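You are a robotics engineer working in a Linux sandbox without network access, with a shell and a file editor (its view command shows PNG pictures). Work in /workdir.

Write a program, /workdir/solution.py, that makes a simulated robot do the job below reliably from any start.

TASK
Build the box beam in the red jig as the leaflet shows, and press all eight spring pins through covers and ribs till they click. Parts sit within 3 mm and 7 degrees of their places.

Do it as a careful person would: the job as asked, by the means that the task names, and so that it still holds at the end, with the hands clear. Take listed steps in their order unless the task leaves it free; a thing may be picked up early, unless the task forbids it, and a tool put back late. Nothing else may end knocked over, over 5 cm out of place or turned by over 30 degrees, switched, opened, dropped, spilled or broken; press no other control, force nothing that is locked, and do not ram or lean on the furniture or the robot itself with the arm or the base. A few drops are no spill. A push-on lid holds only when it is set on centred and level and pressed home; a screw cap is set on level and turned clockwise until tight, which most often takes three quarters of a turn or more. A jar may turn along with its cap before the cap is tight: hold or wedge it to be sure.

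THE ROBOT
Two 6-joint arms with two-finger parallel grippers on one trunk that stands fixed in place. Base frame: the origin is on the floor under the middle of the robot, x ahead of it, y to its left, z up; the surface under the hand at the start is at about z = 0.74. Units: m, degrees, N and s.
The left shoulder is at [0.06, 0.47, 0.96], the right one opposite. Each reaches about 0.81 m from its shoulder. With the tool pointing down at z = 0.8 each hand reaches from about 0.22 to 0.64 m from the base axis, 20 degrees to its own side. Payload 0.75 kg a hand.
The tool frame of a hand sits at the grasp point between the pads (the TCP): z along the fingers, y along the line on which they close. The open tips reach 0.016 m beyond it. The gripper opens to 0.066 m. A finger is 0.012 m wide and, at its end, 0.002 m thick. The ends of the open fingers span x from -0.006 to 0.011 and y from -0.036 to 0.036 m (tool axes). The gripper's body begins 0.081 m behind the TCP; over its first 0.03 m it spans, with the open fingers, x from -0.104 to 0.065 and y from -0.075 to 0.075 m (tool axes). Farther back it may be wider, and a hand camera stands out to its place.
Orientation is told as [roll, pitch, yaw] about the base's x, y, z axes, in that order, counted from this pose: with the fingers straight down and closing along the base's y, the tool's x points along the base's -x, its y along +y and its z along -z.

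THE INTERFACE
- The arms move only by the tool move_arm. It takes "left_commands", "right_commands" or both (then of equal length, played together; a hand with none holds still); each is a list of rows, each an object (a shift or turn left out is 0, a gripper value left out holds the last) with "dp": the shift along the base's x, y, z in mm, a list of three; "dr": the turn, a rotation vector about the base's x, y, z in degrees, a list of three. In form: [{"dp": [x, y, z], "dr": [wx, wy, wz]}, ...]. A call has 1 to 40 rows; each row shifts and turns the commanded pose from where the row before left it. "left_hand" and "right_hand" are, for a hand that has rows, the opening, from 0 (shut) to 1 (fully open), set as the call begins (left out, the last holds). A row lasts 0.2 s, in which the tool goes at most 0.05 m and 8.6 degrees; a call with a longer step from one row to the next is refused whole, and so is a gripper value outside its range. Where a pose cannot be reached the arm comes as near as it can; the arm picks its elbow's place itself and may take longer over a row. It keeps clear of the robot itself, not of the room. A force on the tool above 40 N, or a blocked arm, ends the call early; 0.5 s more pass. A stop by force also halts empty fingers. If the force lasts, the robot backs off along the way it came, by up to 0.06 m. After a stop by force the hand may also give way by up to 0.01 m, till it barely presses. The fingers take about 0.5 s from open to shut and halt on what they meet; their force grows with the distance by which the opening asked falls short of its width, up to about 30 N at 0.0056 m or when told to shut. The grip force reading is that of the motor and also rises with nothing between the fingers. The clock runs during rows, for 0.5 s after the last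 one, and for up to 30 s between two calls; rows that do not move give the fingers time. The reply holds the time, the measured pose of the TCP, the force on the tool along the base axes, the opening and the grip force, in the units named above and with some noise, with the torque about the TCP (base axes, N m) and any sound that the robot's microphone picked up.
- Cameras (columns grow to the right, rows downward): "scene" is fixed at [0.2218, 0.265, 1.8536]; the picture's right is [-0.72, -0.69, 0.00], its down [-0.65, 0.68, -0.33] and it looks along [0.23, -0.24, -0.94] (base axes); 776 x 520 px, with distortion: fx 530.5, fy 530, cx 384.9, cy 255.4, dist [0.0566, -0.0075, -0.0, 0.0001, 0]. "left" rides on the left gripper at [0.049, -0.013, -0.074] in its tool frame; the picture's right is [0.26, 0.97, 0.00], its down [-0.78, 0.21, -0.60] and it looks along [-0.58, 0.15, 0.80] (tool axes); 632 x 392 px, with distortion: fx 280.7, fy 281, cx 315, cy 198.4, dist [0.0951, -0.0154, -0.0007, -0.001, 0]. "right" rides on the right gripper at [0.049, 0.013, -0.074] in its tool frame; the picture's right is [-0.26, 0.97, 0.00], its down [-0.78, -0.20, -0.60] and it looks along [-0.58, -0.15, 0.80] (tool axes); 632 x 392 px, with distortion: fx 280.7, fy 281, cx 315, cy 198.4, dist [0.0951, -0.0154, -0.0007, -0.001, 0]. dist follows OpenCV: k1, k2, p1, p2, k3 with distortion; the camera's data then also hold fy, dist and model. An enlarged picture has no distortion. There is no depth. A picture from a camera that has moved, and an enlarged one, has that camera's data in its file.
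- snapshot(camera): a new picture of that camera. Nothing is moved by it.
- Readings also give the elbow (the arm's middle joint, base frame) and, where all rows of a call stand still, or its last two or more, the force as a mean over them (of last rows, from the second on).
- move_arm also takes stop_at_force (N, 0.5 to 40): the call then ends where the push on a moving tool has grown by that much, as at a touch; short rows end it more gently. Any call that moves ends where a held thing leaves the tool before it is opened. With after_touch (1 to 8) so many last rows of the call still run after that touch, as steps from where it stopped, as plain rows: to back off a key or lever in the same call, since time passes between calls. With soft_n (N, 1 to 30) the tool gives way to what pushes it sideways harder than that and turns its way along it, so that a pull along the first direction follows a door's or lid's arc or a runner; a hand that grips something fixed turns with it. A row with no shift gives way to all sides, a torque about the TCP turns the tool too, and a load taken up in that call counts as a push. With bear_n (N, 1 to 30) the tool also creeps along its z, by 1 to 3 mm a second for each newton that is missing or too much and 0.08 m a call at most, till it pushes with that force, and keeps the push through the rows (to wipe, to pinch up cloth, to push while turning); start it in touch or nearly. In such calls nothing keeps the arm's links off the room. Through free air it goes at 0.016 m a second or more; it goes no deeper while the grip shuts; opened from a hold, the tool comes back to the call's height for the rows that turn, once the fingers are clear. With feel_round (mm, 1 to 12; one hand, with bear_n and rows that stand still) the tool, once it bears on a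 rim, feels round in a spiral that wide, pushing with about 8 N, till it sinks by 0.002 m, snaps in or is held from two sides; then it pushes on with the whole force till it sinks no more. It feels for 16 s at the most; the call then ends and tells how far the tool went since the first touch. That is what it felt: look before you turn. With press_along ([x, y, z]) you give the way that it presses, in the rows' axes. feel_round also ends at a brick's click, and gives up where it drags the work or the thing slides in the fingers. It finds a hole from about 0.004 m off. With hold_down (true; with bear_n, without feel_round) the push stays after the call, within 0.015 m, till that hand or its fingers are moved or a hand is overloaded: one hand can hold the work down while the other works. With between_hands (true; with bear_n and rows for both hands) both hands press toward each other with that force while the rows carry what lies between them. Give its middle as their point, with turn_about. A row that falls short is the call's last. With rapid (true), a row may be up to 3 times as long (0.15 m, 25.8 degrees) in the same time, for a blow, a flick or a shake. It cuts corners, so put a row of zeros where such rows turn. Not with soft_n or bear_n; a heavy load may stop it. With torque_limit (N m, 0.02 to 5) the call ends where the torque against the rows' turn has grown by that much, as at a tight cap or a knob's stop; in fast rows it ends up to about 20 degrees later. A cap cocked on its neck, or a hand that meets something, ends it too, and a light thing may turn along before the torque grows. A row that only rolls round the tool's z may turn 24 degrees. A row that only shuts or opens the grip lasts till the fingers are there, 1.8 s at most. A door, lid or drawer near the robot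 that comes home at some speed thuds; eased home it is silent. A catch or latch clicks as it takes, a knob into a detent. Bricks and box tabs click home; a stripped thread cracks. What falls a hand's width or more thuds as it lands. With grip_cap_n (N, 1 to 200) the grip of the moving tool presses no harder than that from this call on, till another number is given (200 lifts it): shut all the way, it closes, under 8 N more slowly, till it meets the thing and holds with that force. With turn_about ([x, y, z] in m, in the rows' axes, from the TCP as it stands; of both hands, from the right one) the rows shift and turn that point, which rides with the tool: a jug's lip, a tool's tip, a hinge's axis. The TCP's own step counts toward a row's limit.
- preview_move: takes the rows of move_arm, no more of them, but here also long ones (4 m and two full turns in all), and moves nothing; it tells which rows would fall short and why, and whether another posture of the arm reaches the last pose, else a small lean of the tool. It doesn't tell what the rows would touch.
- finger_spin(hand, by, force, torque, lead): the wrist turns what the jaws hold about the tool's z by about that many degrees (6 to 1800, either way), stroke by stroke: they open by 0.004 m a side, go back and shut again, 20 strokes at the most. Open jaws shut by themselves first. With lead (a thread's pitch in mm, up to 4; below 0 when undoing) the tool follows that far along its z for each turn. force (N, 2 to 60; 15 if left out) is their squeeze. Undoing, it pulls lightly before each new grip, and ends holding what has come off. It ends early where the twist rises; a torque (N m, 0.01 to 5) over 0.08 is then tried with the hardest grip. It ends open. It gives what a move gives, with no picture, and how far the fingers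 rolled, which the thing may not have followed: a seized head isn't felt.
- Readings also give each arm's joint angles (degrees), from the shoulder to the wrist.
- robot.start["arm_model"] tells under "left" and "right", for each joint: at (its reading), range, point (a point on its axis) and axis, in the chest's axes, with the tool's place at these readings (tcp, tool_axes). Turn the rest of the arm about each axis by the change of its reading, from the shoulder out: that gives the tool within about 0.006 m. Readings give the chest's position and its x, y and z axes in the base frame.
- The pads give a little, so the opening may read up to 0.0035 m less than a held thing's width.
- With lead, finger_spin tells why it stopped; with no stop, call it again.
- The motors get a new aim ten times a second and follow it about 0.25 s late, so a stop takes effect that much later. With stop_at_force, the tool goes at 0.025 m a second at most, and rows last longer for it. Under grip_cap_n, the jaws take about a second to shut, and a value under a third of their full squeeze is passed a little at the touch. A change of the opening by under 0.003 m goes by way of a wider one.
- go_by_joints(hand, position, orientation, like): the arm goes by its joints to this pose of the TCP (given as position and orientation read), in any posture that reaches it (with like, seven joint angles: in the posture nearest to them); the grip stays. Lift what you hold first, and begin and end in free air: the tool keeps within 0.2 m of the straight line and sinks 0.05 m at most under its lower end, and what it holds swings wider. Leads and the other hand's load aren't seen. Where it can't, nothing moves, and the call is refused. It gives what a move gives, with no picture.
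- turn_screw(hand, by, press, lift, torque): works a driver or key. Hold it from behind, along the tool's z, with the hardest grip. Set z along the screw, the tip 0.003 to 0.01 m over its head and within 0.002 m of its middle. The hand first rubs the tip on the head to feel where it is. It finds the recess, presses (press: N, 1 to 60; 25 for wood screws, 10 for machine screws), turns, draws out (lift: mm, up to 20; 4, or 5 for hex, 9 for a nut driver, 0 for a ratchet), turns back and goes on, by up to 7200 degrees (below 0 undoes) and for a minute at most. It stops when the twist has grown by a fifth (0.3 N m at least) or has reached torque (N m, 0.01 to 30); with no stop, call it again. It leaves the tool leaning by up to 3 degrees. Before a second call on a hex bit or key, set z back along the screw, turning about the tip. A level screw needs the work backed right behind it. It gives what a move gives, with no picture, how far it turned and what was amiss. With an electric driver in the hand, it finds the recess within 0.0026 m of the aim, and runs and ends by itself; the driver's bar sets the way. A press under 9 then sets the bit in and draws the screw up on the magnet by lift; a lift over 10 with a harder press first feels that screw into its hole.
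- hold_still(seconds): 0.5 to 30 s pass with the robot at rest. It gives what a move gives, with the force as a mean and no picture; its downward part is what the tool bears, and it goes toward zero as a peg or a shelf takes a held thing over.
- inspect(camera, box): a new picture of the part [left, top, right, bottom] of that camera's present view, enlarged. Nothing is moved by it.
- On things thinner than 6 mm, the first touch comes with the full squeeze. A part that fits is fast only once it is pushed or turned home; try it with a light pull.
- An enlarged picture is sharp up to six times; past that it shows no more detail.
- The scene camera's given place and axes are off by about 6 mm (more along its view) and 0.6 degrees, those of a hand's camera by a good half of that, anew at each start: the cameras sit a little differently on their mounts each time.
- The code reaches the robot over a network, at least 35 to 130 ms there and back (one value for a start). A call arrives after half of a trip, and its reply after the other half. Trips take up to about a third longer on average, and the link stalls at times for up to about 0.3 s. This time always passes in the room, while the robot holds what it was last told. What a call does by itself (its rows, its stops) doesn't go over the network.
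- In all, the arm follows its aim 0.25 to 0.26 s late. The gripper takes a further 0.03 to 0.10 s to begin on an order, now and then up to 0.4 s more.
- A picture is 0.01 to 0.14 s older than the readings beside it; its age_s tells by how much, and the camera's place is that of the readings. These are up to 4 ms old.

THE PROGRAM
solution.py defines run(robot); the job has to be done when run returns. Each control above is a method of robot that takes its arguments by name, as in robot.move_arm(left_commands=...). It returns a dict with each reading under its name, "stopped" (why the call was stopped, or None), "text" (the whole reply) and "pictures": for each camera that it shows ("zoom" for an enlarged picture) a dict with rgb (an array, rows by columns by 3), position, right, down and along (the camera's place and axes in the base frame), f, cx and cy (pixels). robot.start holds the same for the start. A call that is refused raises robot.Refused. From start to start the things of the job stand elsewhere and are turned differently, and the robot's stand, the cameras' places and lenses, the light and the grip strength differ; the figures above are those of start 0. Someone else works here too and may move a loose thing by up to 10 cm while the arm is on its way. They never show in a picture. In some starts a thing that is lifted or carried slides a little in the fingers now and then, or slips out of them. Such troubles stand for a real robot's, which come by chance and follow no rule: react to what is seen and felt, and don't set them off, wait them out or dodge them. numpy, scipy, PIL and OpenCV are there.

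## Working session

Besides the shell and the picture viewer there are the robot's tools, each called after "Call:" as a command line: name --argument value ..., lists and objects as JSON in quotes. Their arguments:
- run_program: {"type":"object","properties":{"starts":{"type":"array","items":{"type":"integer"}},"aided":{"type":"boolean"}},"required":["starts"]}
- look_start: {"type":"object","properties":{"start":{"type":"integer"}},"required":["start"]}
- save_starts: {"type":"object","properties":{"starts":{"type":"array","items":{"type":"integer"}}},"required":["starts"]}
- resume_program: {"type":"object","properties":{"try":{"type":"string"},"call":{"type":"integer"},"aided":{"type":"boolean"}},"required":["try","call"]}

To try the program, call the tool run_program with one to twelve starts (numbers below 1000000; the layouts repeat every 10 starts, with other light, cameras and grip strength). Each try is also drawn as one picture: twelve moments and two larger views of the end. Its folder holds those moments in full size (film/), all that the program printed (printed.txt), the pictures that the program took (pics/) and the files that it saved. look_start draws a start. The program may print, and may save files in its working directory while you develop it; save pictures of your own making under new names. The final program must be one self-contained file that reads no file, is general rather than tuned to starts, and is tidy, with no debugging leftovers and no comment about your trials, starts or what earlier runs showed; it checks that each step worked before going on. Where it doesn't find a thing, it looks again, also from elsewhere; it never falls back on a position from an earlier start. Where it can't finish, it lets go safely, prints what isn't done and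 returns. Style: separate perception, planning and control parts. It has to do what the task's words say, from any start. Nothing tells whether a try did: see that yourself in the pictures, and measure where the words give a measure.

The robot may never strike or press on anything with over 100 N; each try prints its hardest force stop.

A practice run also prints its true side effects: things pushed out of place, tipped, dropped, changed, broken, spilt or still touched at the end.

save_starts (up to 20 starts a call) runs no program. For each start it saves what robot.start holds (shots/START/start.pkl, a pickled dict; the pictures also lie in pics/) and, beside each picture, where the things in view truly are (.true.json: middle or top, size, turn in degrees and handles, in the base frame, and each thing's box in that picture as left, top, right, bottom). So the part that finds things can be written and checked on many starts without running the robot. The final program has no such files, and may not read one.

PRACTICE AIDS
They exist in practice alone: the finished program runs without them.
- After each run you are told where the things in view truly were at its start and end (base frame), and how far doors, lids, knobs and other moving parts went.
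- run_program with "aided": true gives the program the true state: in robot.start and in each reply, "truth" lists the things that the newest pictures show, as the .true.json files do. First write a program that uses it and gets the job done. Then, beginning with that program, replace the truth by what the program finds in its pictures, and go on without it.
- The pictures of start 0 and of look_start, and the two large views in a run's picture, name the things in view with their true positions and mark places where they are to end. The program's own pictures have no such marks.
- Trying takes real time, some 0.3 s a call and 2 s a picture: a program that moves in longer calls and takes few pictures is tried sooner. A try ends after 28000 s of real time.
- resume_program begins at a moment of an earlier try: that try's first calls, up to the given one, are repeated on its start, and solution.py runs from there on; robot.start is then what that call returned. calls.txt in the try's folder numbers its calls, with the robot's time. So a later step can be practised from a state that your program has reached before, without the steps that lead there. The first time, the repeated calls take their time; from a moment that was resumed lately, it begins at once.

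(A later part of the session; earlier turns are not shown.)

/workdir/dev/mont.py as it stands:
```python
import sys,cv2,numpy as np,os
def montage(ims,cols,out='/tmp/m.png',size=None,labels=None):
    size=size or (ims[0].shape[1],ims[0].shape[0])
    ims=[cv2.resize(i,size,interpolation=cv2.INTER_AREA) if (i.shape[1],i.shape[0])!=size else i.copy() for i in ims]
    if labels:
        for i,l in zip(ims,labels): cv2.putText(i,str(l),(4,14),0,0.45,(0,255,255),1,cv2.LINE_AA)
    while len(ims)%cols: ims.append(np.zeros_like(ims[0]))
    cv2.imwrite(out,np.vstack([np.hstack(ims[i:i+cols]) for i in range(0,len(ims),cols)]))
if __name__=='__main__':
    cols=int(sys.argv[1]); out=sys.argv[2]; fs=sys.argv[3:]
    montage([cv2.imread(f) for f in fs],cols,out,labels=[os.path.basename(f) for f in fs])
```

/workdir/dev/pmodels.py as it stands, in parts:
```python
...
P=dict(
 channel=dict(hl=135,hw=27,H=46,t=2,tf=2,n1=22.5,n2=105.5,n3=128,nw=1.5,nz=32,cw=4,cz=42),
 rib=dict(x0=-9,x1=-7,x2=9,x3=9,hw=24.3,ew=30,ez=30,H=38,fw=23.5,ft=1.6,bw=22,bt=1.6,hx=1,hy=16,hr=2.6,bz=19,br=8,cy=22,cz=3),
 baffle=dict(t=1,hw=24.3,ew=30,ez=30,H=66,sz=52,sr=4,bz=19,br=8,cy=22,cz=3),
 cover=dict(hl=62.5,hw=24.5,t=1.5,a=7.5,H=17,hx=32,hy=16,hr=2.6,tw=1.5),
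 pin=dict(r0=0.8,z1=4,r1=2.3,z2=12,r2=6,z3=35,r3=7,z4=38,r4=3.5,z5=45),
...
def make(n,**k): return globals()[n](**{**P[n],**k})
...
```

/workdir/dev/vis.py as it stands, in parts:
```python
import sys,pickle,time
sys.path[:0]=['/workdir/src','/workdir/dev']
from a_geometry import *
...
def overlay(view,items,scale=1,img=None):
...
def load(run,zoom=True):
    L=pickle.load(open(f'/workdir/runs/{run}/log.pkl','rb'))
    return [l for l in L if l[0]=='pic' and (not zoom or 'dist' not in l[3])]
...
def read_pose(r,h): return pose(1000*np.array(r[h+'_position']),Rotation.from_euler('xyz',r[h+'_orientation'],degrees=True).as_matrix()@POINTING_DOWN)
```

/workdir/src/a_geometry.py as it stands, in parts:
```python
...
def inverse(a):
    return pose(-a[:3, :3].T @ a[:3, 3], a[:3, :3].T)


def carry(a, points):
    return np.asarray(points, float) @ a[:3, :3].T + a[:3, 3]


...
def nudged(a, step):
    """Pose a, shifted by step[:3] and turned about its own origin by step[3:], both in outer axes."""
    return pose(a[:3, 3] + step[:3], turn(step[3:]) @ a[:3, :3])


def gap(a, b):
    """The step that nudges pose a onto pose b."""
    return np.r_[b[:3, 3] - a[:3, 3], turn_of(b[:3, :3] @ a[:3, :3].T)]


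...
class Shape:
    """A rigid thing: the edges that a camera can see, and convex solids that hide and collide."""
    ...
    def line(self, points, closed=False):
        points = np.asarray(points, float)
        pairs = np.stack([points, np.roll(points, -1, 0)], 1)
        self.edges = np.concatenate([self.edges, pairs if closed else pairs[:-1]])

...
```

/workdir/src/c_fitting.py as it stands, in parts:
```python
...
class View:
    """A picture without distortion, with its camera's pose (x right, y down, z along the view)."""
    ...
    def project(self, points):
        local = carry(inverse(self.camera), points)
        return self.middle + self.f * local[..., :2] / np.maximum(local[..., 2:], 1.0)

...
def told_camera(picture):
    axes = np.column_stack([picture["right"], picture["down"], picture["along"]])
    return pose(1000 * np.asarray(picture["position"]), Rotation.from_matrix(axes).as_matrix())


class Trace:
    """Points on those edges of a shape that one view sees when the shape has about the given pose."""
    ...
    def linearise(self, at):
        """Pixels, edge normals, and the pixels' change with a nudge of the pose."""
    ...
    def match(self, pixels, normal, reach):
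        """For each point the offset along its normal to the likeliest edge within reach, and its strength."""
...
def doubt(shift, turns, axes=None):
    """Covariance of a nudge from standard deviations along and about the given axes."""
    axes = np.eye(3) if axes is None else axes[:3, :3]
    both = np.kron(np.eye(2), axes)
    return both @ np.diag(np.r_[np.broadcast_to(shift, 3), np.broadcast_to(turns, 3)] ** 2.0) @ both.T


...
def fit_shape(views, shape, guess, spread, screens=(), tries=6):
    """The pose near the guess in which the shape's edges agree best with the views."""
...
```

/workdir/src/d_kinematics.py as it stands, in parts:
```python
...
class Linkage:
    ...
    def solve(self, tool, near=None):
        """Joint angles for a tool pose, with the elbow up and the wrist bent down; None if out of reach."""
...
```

```bash
cd /workdir; grep -v '^$' runs/007_start5/printed.txt | grep -v -e '^left' -e '^chest' | cut -c1-260; cat > /tmp/a.py <<'E'
import sys; sys.path.insert(0,'/workdir/dev')
from vis import *
pics=load('007_start5'); ims=[]
for i in (0,2,1,3,5,7):
    p=pics[i]; v=View(p[3]); T=read_pose(p[5],'right'); z=p[2]=='gripz'
    ax=0 if abs(T[2,1])>0.7 else 1
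    s=4.0 if z else 1.8
    zz,uu=np.meshgrid((np.arange(640)-640)/s+45,(np.arange(440)-220)/s)
    Pt=np.zeros(zz.shape+(3,)); Pt[...,2]=zz; Pt[...,ax]=uu
    px=v.project(carry(T,Pt)).astype('f4'); im=cv2.remap(v.rgb[:,:,::-1],px,None,cv2.INTER_CUBIC); im=(255*(im/255.)**0.6).astype('u1')
    st=10 if z else 20
    for k in range(-300,60,st):
        c=int((k-45)*s+640); im[::4,c:c+1]=(0,255,255) if k%50 else (0,0,255)
        if k%20==0 and c>0: cv2.putText(im,str(k),(c-10,435),0,0.33,(255,0,0))
    for k in range(-120,121,st):
        c=int(k*s+220)
        if 0<=c<440: im[c,::4]=(0,255,255) if k else (0,0,255); cv2.putText(im,'xy'[ax]+str(k),(600,c),0,0.33,(255,0,0))
    ims.append(im)
montage(ims,2)
E
python3 /tmp/a.py
```

```text
[ 330. -420.  765.] 26.8 [0.3294, -0.4193, 0.7729] [0.6, -0.6, -0.1] [1.2, 0.1, 3.0] [-0.09, 0.2, 0.08] None ["right joints allow a turn about the tool's z of: [160.0, -180.0]"]
[ 330. -420.  760.] 27.7 [0.3287, -0.4198, 0.7679] [0.6, -0.6, 0.0] [1.8, 0.3, 4.0] [-0.09, 0.24, 0.09] None ["right joints allow a turn about the tool's z of: [160.0, -180.0]"]
[ 330. -420.  755.] 28.7 [0.328, -0.4198, 0.7619] [0.6, -0.3, -0.1] [0.1, -0.4, 4.4] [-0.12, 0.21, 0.15] None ["right joints allow a turn about the tool's z of: [160.0, -180.0]"]
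[ 330. -420.  750.] 29.7 [0.3283, -0.4198, 0.7574] [0.6, -0.4, -0.1] [0.9, 0.4, 4.3] [-0.11, 0.23, 0.08] None ["right joints allow a turn about the tool's z of: [160.0, -180.0]"]
[ 330. -420.  745.] 30.7 [0.3281, -0.4201, 0.7558] [0.6, -0.5, -0.1] [-6.4, -2.4, 30.9] [-0.16, 0.52, 0.1] None ["right joints allow a turn about the tool's z of: [160.0, -180.0]"]
[ 330. -420.  740.] 31.7 [0.3289, -0.4198, 0.7563] [0.7, -0.7, -0.4] [-0.9, 0.0, -0.1] [0.08, -0.21, -0.09] stopped in row 2 (right hand): the force on the tool passed its limit at 53 N (the readings are from after the stop); the commanded pose is now the meas
[ 330. -420.  735.] 32.6 [0.329, -0.42, 0.7559] [0.7, -0.7, -0.3] [-4.7, -0.1, 26.1] [-0.08, 0.52, -0.04] None ["right joints allow a turn about the tool's z of: [160.0, -180.0]", 'stops so far: 1, the hardest at 53 N']
[ 330. -420.  730.] 33.8 [0.3288, -0.42, 0.7561] [0.7, -0.7, -0.3] [-1.3, 0.7, 2.8] [0.0, -0.13, 0.06] stopped in row 2 (right hand): the force on the tool passed its limit at 46 N (the readings are from after the stop); the commanded pose is now the measured 
[ 330. -420.  745.] 34.8 [0.3257, -0.4202, 0.7651] [0.6, 0.3, -0.3] [-0.6, 0.3, -8.1] [0.08, -0.24, -0.07] None ["right joints allow a turn about the tool's z of: [160.0, -180.0]", 'stops so far: 2, the hardest at 53 N']
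[ 330. -420.  780.] 35.7 [0.3261, -0.4198, 0.8018] [0.7, 0.2, -0.3] [-1.0, -0.6, -7.0] [0.07, -0.15, -0.08] None ["right joints allow a turn about the tool's z of: [160.0, -180.0]", 'stops so far: 2, the hardest at 53 N']
[ 330. -420.  730.] 41.3 [0.3318, -0.4201, 0.758] [0.8, -1.2, -0.5] [1.3, 0.3, 5.0] [-0.09, 0.22, 0.07] None ["right joints allow a turn about the tool's z of: [160.0, -180.0]", 'stops so far: 2, the hardest at 53 N']
[ 330. -420.  730.] 42.3 [0.3317, -0.4201, 0.7579] [0.8, -1.2, -0.5] [0.9, 0.0, 4.6] [-0.07, 0.17, 0.08] None ["right joints allow a turn about the tool's z of: [160.0, -180.0]", 'stops so far: 2, the hardest at 53 N']
[ 330. -420.  780.] 43.7 [0.3245, -0.4206, 0.7999] [0.7, 0.0, -0.3] [-0.5, -0.7, -6.0] [0.06, -0.18, -0.08] None ["right joints allow a turn about the tool's z of: [160.0, -180.0]", 'stops so far: 2, the hardest at 53 N']
[ 330. -420.  745.] 45.1 [0.3313, -0.4202, 0.7729] [0.8, -1.2, -0.3] [0.4, 0.1, 4.8] [-0.09, 0.21, 0.04] None ["right joints allow a turn about the tool's z of: [160.0, -180.0]", 'stops so far: 2, the hardest at 53 N']
[ 330. -420.  745.] 47.6 [0.3316, -0.4202, 0.7559] [0.8, -1.3, -0.4] [-1.7, 0.1, 13.5] [-0.04, 0.11, 0.09] None ["right joints allow a turn about the tool's z of: [160.0, -180.0]", 'stops so far: 2, the hardest at 53 N']
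[ 330. -420.  745.] 48.6 [0.3315, -0.4202, 0.756] [0.8, -1.3, -0.4] [-0.8, 0.2, 12.9] [-0.09, 0.21, 0.06] None ["right joints allow a turn about the tool's z of: [160.0, -180.0]", 'stops so far: 2, the hardest at 53 N']
[ 330. -420.  795.] 50.0 [0.3251, -0.421, 0.7984] [0.7, 0.0, -0.5] [-0.1, -0.7, -7.2] [0.06, -0.18, -0.1] None ["right joints allow a turn about the tool's z of: [160.0, -180.0]", 'stops so far: 2, the hardest at 53 N']
time: 51.0
right_position: [0.3235, -0.4221, 0.842]
right_orientation: [-0.2, 1.6, -0.2]
right_ft_force: [1.2, -0.1, -5.7]
right_moment: [0.1, -0.2, -0.02]
right_grip_width: 0.0
right_grasp_force: 0.1
right_joint angles: [10.3, 1.3, 0.0, 135.0, 0.2, 45.3, 10.3]
right_elbow: [0.1236, -0.4573, 1.2575]
stops so far: 2, the hardest at 53 N
```

View /tmp/m.png

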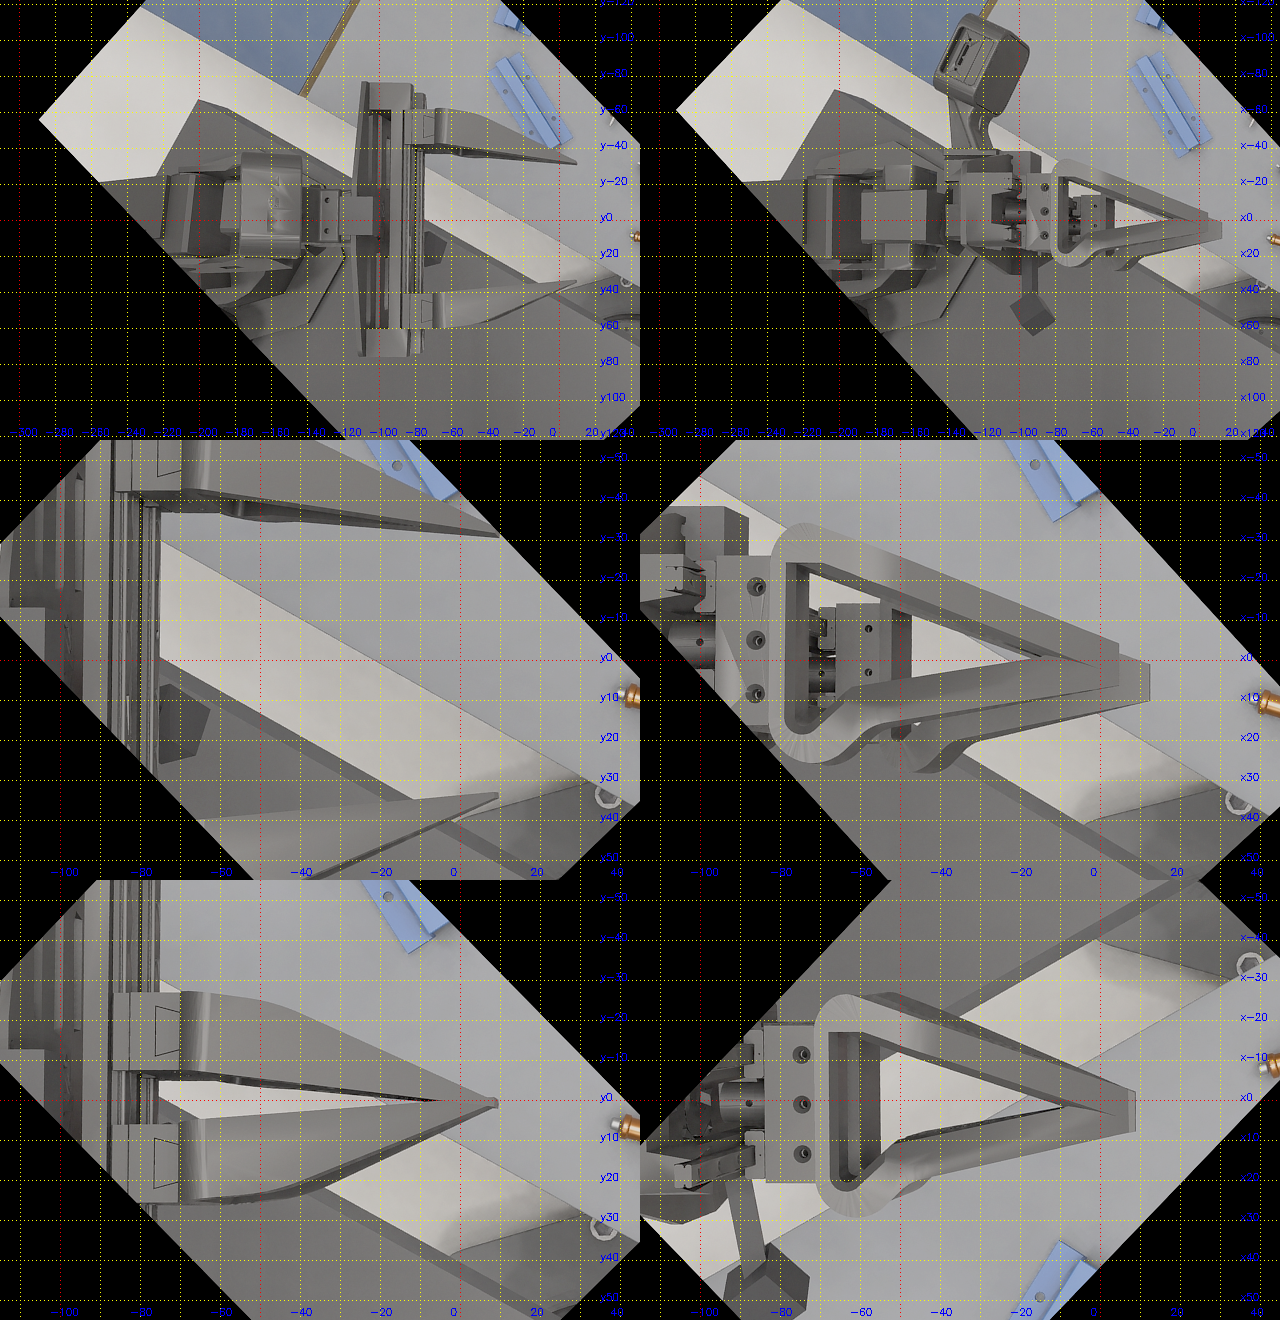

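```bash
cd /workdir; grep stopped runs/007_start5/printed.txt | head -1 | cut -c150-600; cat >> dev/pmodels.py <<'E'
P['fingers']=dict(xa=7.5,xb=-2.5,th=1.3,g0=0,ia=4.7,oa=22,xi=16,xo=16,xm=-21,im=4.7,w=66)
if os.path.exists(_f): P['fingers'].update(json.load(open(_f)).get('fingers',{}))
WIDTH=[66]
def fingers(xa,xb,th,g0,ia,oa,xi,xo,xm,im,w):
    s=Shape(); h=w/2+g0
    for g in (1,-1):
        tip=np.array([(xa,g*h,16),(xa,g*(h+th),16),(xb,g*(h+th),16),(xb,g*h,16)])
        root=np.array([(xi,g*(h+ia),-34),(xo,g*(h+oa),-34),(xm,g*(h+oa),-34),(xm,g*(h+im),-34)])
        s.line(tip,True)
        for a,b in zip(tip,root): s.line([a,a+0.8*(b-a)])
        s.solids.append(np.vstack([tip,root]))
    return s
E
cat > /tmp/a.py <<'E'
import sys; sys.path.insert(0,'/workdir/dev')
from vis import *
from scipy.optimize import least_squares
groups=[]
for run in ('006_start5','006_start12','006_start9'):
    for side in ('left','right'):
        g=[]
        for p in load(run):
            if p[1]==side and p[2] in('fing','fingz'):
                v=View(p[3],inverse(read_pose(p[5],side))@told_camera(p[3])); g.append((v,1000*p[5][side+'_grip_width']))
        M=g[0][0].camera
        for v,w in g: v.camera=M
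        f=fit_shape([g[2][0],g[3][0]],pm.make('fingers',w=g[2][1]),np.eye(4),doubt(2.5,.5)); print(run,side,[w for v,w in g[::2]],f.support,gap(np.eye(4),f.at))
        groups.append([g,f.at])
keys=[k for k in pm.P['fingers'] if k not in('w','xa')]; n=len(keys); PP=pm.P['fingers']; p0=np.array([PP[k] for k in keys])
for reach in (10,8,8,6,6,4,4,3,3,2,2,1.5,1.5,1.2,1.2):
    N=n+6*len(groups); H=np.zeros((N,N)); b=np.zeros(N); H[:n,:n]+=np.eye(n)/4; b[:n]+=(p0-[PP[k] for k in keys])/4; sup=[]
    for i,(g,at) in enumerate(groups):
        sl=slice(n+6*i,n+6*i+6); Pi=np.linalg.inv(doubt(3,.35)); H[sl,sl]+=Pi; b[sl]+=Pi@gap(at,np.eye(4))
        for v,w in g:
            t=Trace(v,pm.make('fingers',w=w),at); px,nr,ch=t.linearise(at); off,st=t.match(px,nr,reach); rows=np.einsum('ni,nij->nj',nr,ch)
            J=np.zeros((len(px),N)); J[:,sl]=rows
            for j,k in enumerate(keys):
                e=pm.make('fingers',w=w,**{k:PP[k]+.01}).edges; q=e[t.edge,0]+t.part[:,None]*(e[t.edge,1]-e[t.edge,0]); J[:,j]=(rows[:,:3]*(((q-t.points)/.01)@at[:3,:3].T)).sum(1)
            ww=t.weight*st/(1+(off/(.7*reach))**2)*.25; H+=(J.T*ww)@J; b+=J.T@(ww*off); sup.append((t.weight*st*np.exp(-.5*(off/1.2)**2)).sum()/t.weight.sum())
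    d=np.linalg.solve(H,b)
    for j,k in enumerate(keys): PP[k]+=float(d[j])
    for i,o in enumerate(groups): o[1]=nudged(o[1],d[n+6*i:n+6*i+6])
print({k:round(v,2) for k,v in PP.items()}); print(np.array(sup).reshape(6,-1))
for g,at in groups: print(gap(np.eye(4),at), (inverse(at)@g[0][0].camera)[:3,3])
g,at=groups[0]; montage([overlay(v,[(pm.make('fingers',w=w),at)]) for v,w in g[:4]],2)
E
python3 /tmp/a.py
```

```text
on the tool passed its limit at 53 N (the readings are from after the stop); the commanded pose is now the measured one ["right joints allow a turn about the tool's z of: [160.0, -180.0]", 'stops so far: 1, the hardest at 53 N', 'stopped in row 2 (right hand): the force on the tool passed its limit at 53 N (the readings are from after the stop); the commanded pose is now the measured one']
006_start5 left [40.2, 16.2, 0.1, 66.10000000000001] 0.7899816710049014 [ 1.55 -3.52  6.75 -0.01 -2.11 -0.13]
006_start5 right [39.9, 17.0, 0.1, 65.9] 0.7844512147553492 [ 7.65 -1.19 -5.68  0.73 -2.04  0.38]
006_start12 left [39.9, 17.1, 0.0, 66.10000000000001] 0.7905031408180831 [ 7.42 -0.74  0.02 -0.26 -2.14  0.06]
006_start12 right [40.0, 17.1, 0.0, 66.0] 0.7737528589156979 [ 3.37 -0.5  -2.18  0.28 -2.1   0.07]
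006_start9 left [40.099999999999994, 17.0, 0.0, 66.10000000000001] 0.7781058869692681 [-6.17  0.9   6.15 -0.35 -2.38 -0.08]
006_start9 right [40.0, 17.1, 0.0, 65.60000000000001] 0.7807129602334266 [-3.43 -0.41  2.3   0.36 -2.33  0.39]
{'xa': 7.5, 'xb': -2.48, 'th': 1.5, 'g0': -0.09, 'ia': 3.67, 'oa': 20.63, 'xi': 18.0, 'xo': 18.49, 'xm': -18.97, 'im': 4.51, 'w': 66}
[[0.8  0.82 0.72 0.71 0.42 0.21 0.79 0.86]
 [0.82 0.81 0.71 0.76 0.46 0.14 0.83 0.82]
 [0.75 0.8  0.71 0.73 0.43 0.21 0.81 0.78]
 [0.8  0.79 0.66 0.71 0.43 0.17 0.77 0.78]
 [0.79 0.81 0.63 0.58 0.38 0.21 0.78 0.74]
 [0.77 0.8  0.68 0.65 0.44 0.16 0.8  0.8 ]]
[ 1.66 -3.67  4.95  0.16  0.14 -0.06] [ 47.09 -10.24 -78.08]
[ 7.68 -1.02 -7.35  0.38  0.12  0.2 ] [ 41.23  13.52 -66.64]
[ 7.29 -0.89 -1.3  -0.17  0.13  0.11] [ 41.23 -11.7  -71.92]
[ 3.39 -0.32 -3.67  0.11  0.04 -0.04] [ 45.29  12.83 -70.53]
[-6.68  0.87  6.03 -0.33 -0.34 -0.04] [ 54.13 -13.82 -79.25]
[-3.37 -0.21  0.94  0.35 -0.31  0.41] [ 51.66  11.93 -75.34]
```

View /tmp/m.png

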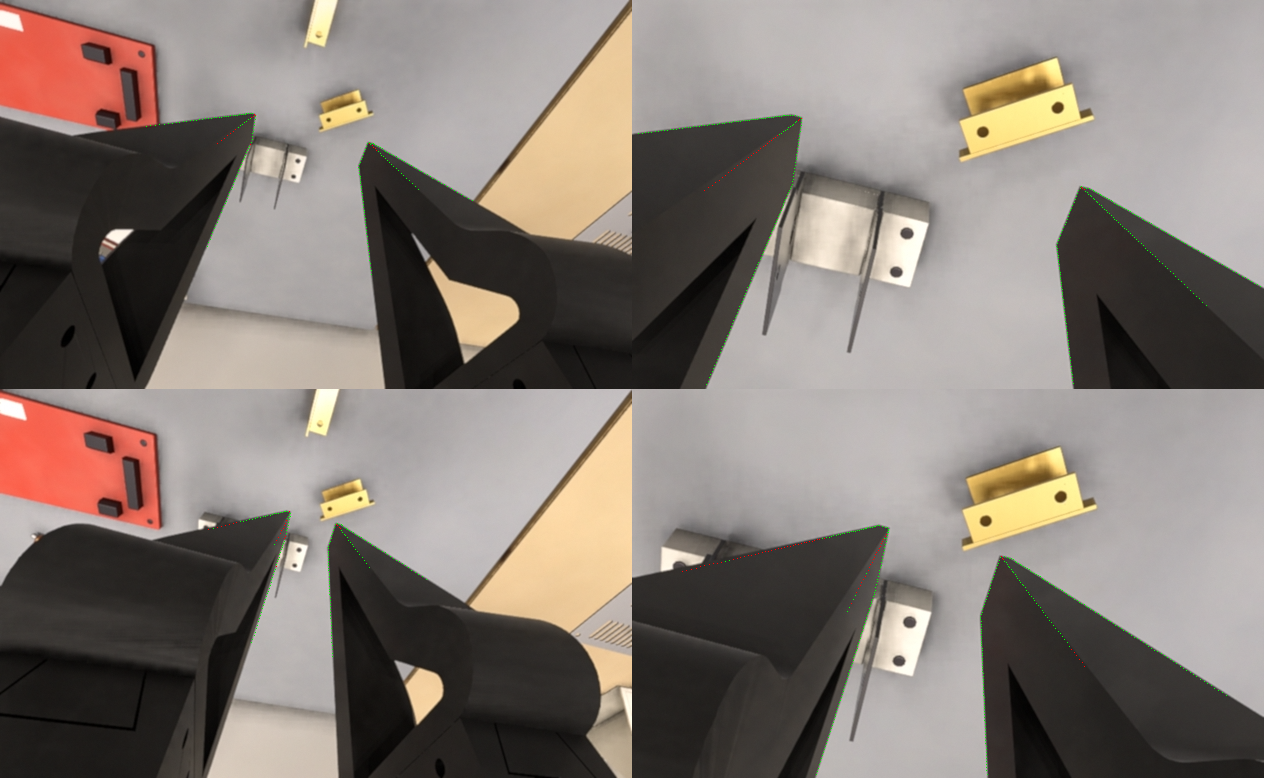

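```bash
cd /workdir && ls -la . src dev runs && cat src/a_geometry.py
```

```text
.:
total 64
drwxr-xr-x  8 agent agent  4096 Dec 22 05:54 .
drwxr-xr-x 22 root  root   4096 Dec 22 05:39 ..
drwxr-xr-x  2 agent agent  4096 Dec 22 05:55 dev
drwxr-xr-x  2 agent agent  4096 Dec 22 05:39 pics
drwxr-xr-x 19 agent agent  4096 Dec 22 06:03 runs
drwxr-xr-x 12 agent agent  4096 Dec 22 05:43 shots
-rw-r--r--  1 agent agent 26253 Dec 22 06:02 solution.py
drwxr-xr-x  2 agent agent  4096 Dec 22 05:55 src
drwxr-xr-x  3 agent agent  4096 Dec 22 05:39 start0

dev:
total 32
drwxr-xr-x 2 agent agent 4096 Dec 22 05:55 .
drwxr-xr-x 8 agent agent 4096 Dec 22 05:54 ..
-rw-r--r-- 1 agent agent 1971 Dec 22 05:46 base0.py
-rw-r--r-- 1 agent agent 2279 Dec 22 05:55 base1.py
-rw-r--r-- 1 agent agent  700 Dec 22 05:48 mont.py
-rw-r--r-- 1 agent agent 4294 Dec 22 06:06 pmodels.py
-rw-r--r-- 1 agent agent 2933 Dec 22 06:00 vis.py

runs:
total 76
drwxr-xr-x 19 agent agent 4096 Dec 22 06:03 .
drwxr-xr-x  8 agent agent 4096 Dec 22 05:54 ..
drwxr-xr-x  4 agent agent 4096 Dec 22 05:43 002_start0
drwxr-xr-x  4 agent agent 4096 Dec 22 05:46 003_start0
drwxr-xr-x  4 agent agent 4096 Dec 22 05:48 004_start0
drwxr-xr-x  4 agent agent 4096 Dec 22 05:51 005_start0
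drwxr-xr-x  4 agent agent 4096 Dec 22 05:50 005_start1
drwxr-xr-x  4 agent agent 4096 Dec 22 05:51 005_start2
drwxr-xr-x  4 agent agent 4096 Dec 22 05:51 005_start3
drwxr-xr-x  4 agent agent 4096 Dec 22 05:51 005_start4
drwxr-xr-x  4 agent agent 4096 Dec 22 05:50 005_start5
drwxr-xr-x  4 agent agent 4096 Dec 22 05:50 005_start6
drwxr-xr-x  4 agent agent 4096 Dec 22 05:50 005_start7
drwxr-xr-x  4 agent agent 4096 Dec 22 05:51 005_start8
drwxr-xr-x  4 agent agent 4096 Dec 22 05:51 005_start9
drwxr-xr-x  4 agent agent 4096 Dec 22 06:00 006_start12
drwxr-xr-x  4 agent agent 4096 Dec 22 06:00 006_start5
drwxr-xr-x  4 agent agent 4096 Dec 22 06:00 006_start9
drwxr-xr-x  4 agent agent 4096 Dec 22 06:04 007_start5

src:
total 36
drwxr-xr-x 2 agent agent  4096 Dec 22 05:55 .
drwxr-xr-x 8 agent agent  4096 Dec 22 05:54 ..
-rw-r--r-- 1 agent agent  6274 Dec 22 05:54 a_geometry.py
-rw-r--r-- 1 agent agent 12848 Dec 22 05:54 c_fitting.py
-rw-r--r-- 1 agent agent  3385 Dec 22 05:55 d_kinematics.py
"""Builds the box beam in the red jig: channel, ribs, baffles, covers and spring pins.

Lengths are millimetres and angles degrees unless a name says otherwise. A pose is a 4 x 4 matrix.
The file has four parts: geometry, perception, planning and control; the job itself comes last.
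"""
import itertools

import cv2
import numpy as np
from scipy.spatial import ConvexHull
from scipy.spatial.transform import Rotation

cv2.setNumThreads(1)

# ======================================================================================
# GEOMETRY: poses and the shapes of the things
# ======================================================================================

X, Y, Z = np.eye(3)
TABLE = 740.0
POINTING_DOWN = np.diag([-1.0, 1.0, -1.0])


def unit(v):
    return np.asarray(v, float) / max(np.linalg.norm(v), 1e-12)


def turn(vector):
    """Rotation matrix of a rotation vector in degrees."""
    return cv2.Rodrigues(np.radians(np.asarray(vector, float)))[0]


def turn_of(rotation):
    return Rotation.from_matrix(rotation[:3, :3]).as_rotvec(degrees=True)


def pose(place=(0, 0, 0), rotation=None):
    out = np.eye(4)
    out[:3, 3] = place
    if rotation is not None:
        out[:3, :3] = rotation
    return out


def level_pose(place, yaw):
    return pose(place, turn(yaw * Z))


def inverse(a):
    return pose(-a[:3, :3].T @ a[:3, 3], a[:3, :3].T)


def carry(a, points):
    return np.asarray(points, float) @ a[:3, :3].T + a[:3, 3]


def shifted(a, by):
    return pose(a[:3, 3] + by, a[:3, :3])


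def nudged(a, step):
    """Pose a, shifted by step[:3] and turned about its own origin by step[3:], both in outer axes."""
    return pose(a[:3, 3] + step[:3], turn(step[3:]) @ a[:3, :3])


def gap(a, b):
    """The step that nudges pose a onto pose b."""
    return np.r_[b[:3, 3] - a[:3, 3], turn_of(b[:3, :3] @ a[:3, :3].T)]


def yaw_of(a):
    return np.degrees(np.arctan2(a[1, 0], a[0, 0]))


def angle_between(u, v):
    return np.degrees(np.arccos(np.clip(unit(u) @ unit(v), -1, 1)))


class Shape:
    """A rigid thing: the edges that a camera can see, and convex solids that hide and collide."""

    def __init__(self):
        self.edges = np.zeros((0, 2, 3))
        self.solids = []
        self._planes = None

    @staticmethod
    def _lift(outline, axis, at):
        return np.insert(np.asarray(outline, float), axis, at, axis=1)

    def line(self, points, closed=False):
        points = np.asarray(points, float)
        pairs = np.stack([points, np.roll(points, -1, 0)], 1)
        self.edges = np.concatenate([self.edges, pairs if closed else pairs[:-1]])

    def solid(self, outline, axis, low, high):
        self.solids.append(np.vstack([self._lift(outline, axis, low), self._lift(outline, axis, high)]))

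    def prism(self, outline, axis, low, high, convex=True):
        """The outline, drawn in the two other axes, pulled along the given axis."""
        near, far = self._lift(outline, axis, low), self._lift(outline, axis, high)
        self.line(near, True)
        self.line(far, True)
        self.edges = np.concatenate([self.edges, np.stack([near, far], 1)])
        if convex:
            self.solid(outline, axis, low, high)

    def ring(self, middle, radius, axis, at):
        angles = np.arange(16) * np.pi / 8
        self.line(self._lift(np.asarray(middle) + radius * np.c_[np.cos(angles), np.sin(angles)], axis, at), True)

    def planes(self):
        """For each solid the planes of its faces, padded to one length: (solids, faces, 4)."""
        if self._planes is None:
            faces = [np.unique(ConvexHull(s).equations.round(5), axis=0) for s in self.solids]
            most = max(len(f) for f in faces)
            self._planes = np.array([np.vstack([f, f[:1].repeat(most - len(f), 0)]) for f in faces], np.float32)
        return self._planes

    def corners(self):
        return np.vstack(self.solids)

    def edges_from(self, eye):
        return self.edges

    def hides(self, points, eye, margin):
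        """Which points lie behind the solids, grown by margin, as seen from eye (all in own axes)."""
        planes = self.planes()
        at_point = planes[..., :3] @ points.T.astype(np.float32) + (planes[..., 3:] - np.float32(margin))
        at_eye = planes[..., :3] @ eye.astype(np.float32)[:, None] + (planes[..., 3:] - np.float32(margin))
        slope = at_point - at_eye
        crossing = at_point / np.where(np.abs(slope) < 1e-6, np.float32(-1e-6), slope)
        enter = np.where(slope >= 1e-6, crossing, 0).max(1)
        leave = np.where(slope < 1e-6, crossing, 1).min(1)
        return (np.maximum(enter, 0) < np.minimum(leave, 1)).any(0)


class TurnedShape(Shape):
    """A thing turned about its z axis from a profile of (height, radius); its outline moves with the eye."""

    def __init__(self, profile, rims):
        super().__init__()
        self.profile = np.array(profile, float)
        angles = np.arange(12) * np.pi / 6
        circle = np.c_[np.cos(angles), np.sin(angles)]
        for low, high in zip(self.profile, self.profile[1:]):
            if high[0] > low[0]:
                self.solids.append(np.vstack([self._lift(circle * r, 2, z) for z, r in (low, high)]))
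        for height, radius in self.profile[list(rims)]:
            self.ring((0, 0), radius, 2, height)

    def edges_from(self, eye):
        reach, bearing = np.hypot(eye[0], eye[1]), np.arctan2(eye[1], eye[0])
        sides = []
        for (z0, r0), (z1, r1) in zip(self.profile, self.profile[1:]):
            if z1 > z0:
                cosine = (r0 + (r1 - r0) / (z1 - z0) * (eye[2] - z0)) / max(reach, 1e-6)
                for sign in (1, -1):
                    a = bearing + sign * np.arccos(np.clip(cosine, -1, 1))
                    sides.append([[r0 * np.cos(a), r0 * np.sin(a), z0], [r1 * np.cos(a), r1 * np.sin(a), z1]])
        return np.concatenate([self.edges, sides])


def rectangle(u0, u1, v0, v1):
    return [(u0, v0), (u1, v0), (u1, v1), (u0, v1)]


def mirrored(half):
    """A whole outline from its half with positive first coordinates."""
    return list(half) + [(-u, v) for u, v in reversed(half)]


def box_shape(low, high):
    shape = Shape()
    shape.prism(rectangle(low[0], high[0], low[1], high[1]), 2, low[2], high[2])
    return shape
```

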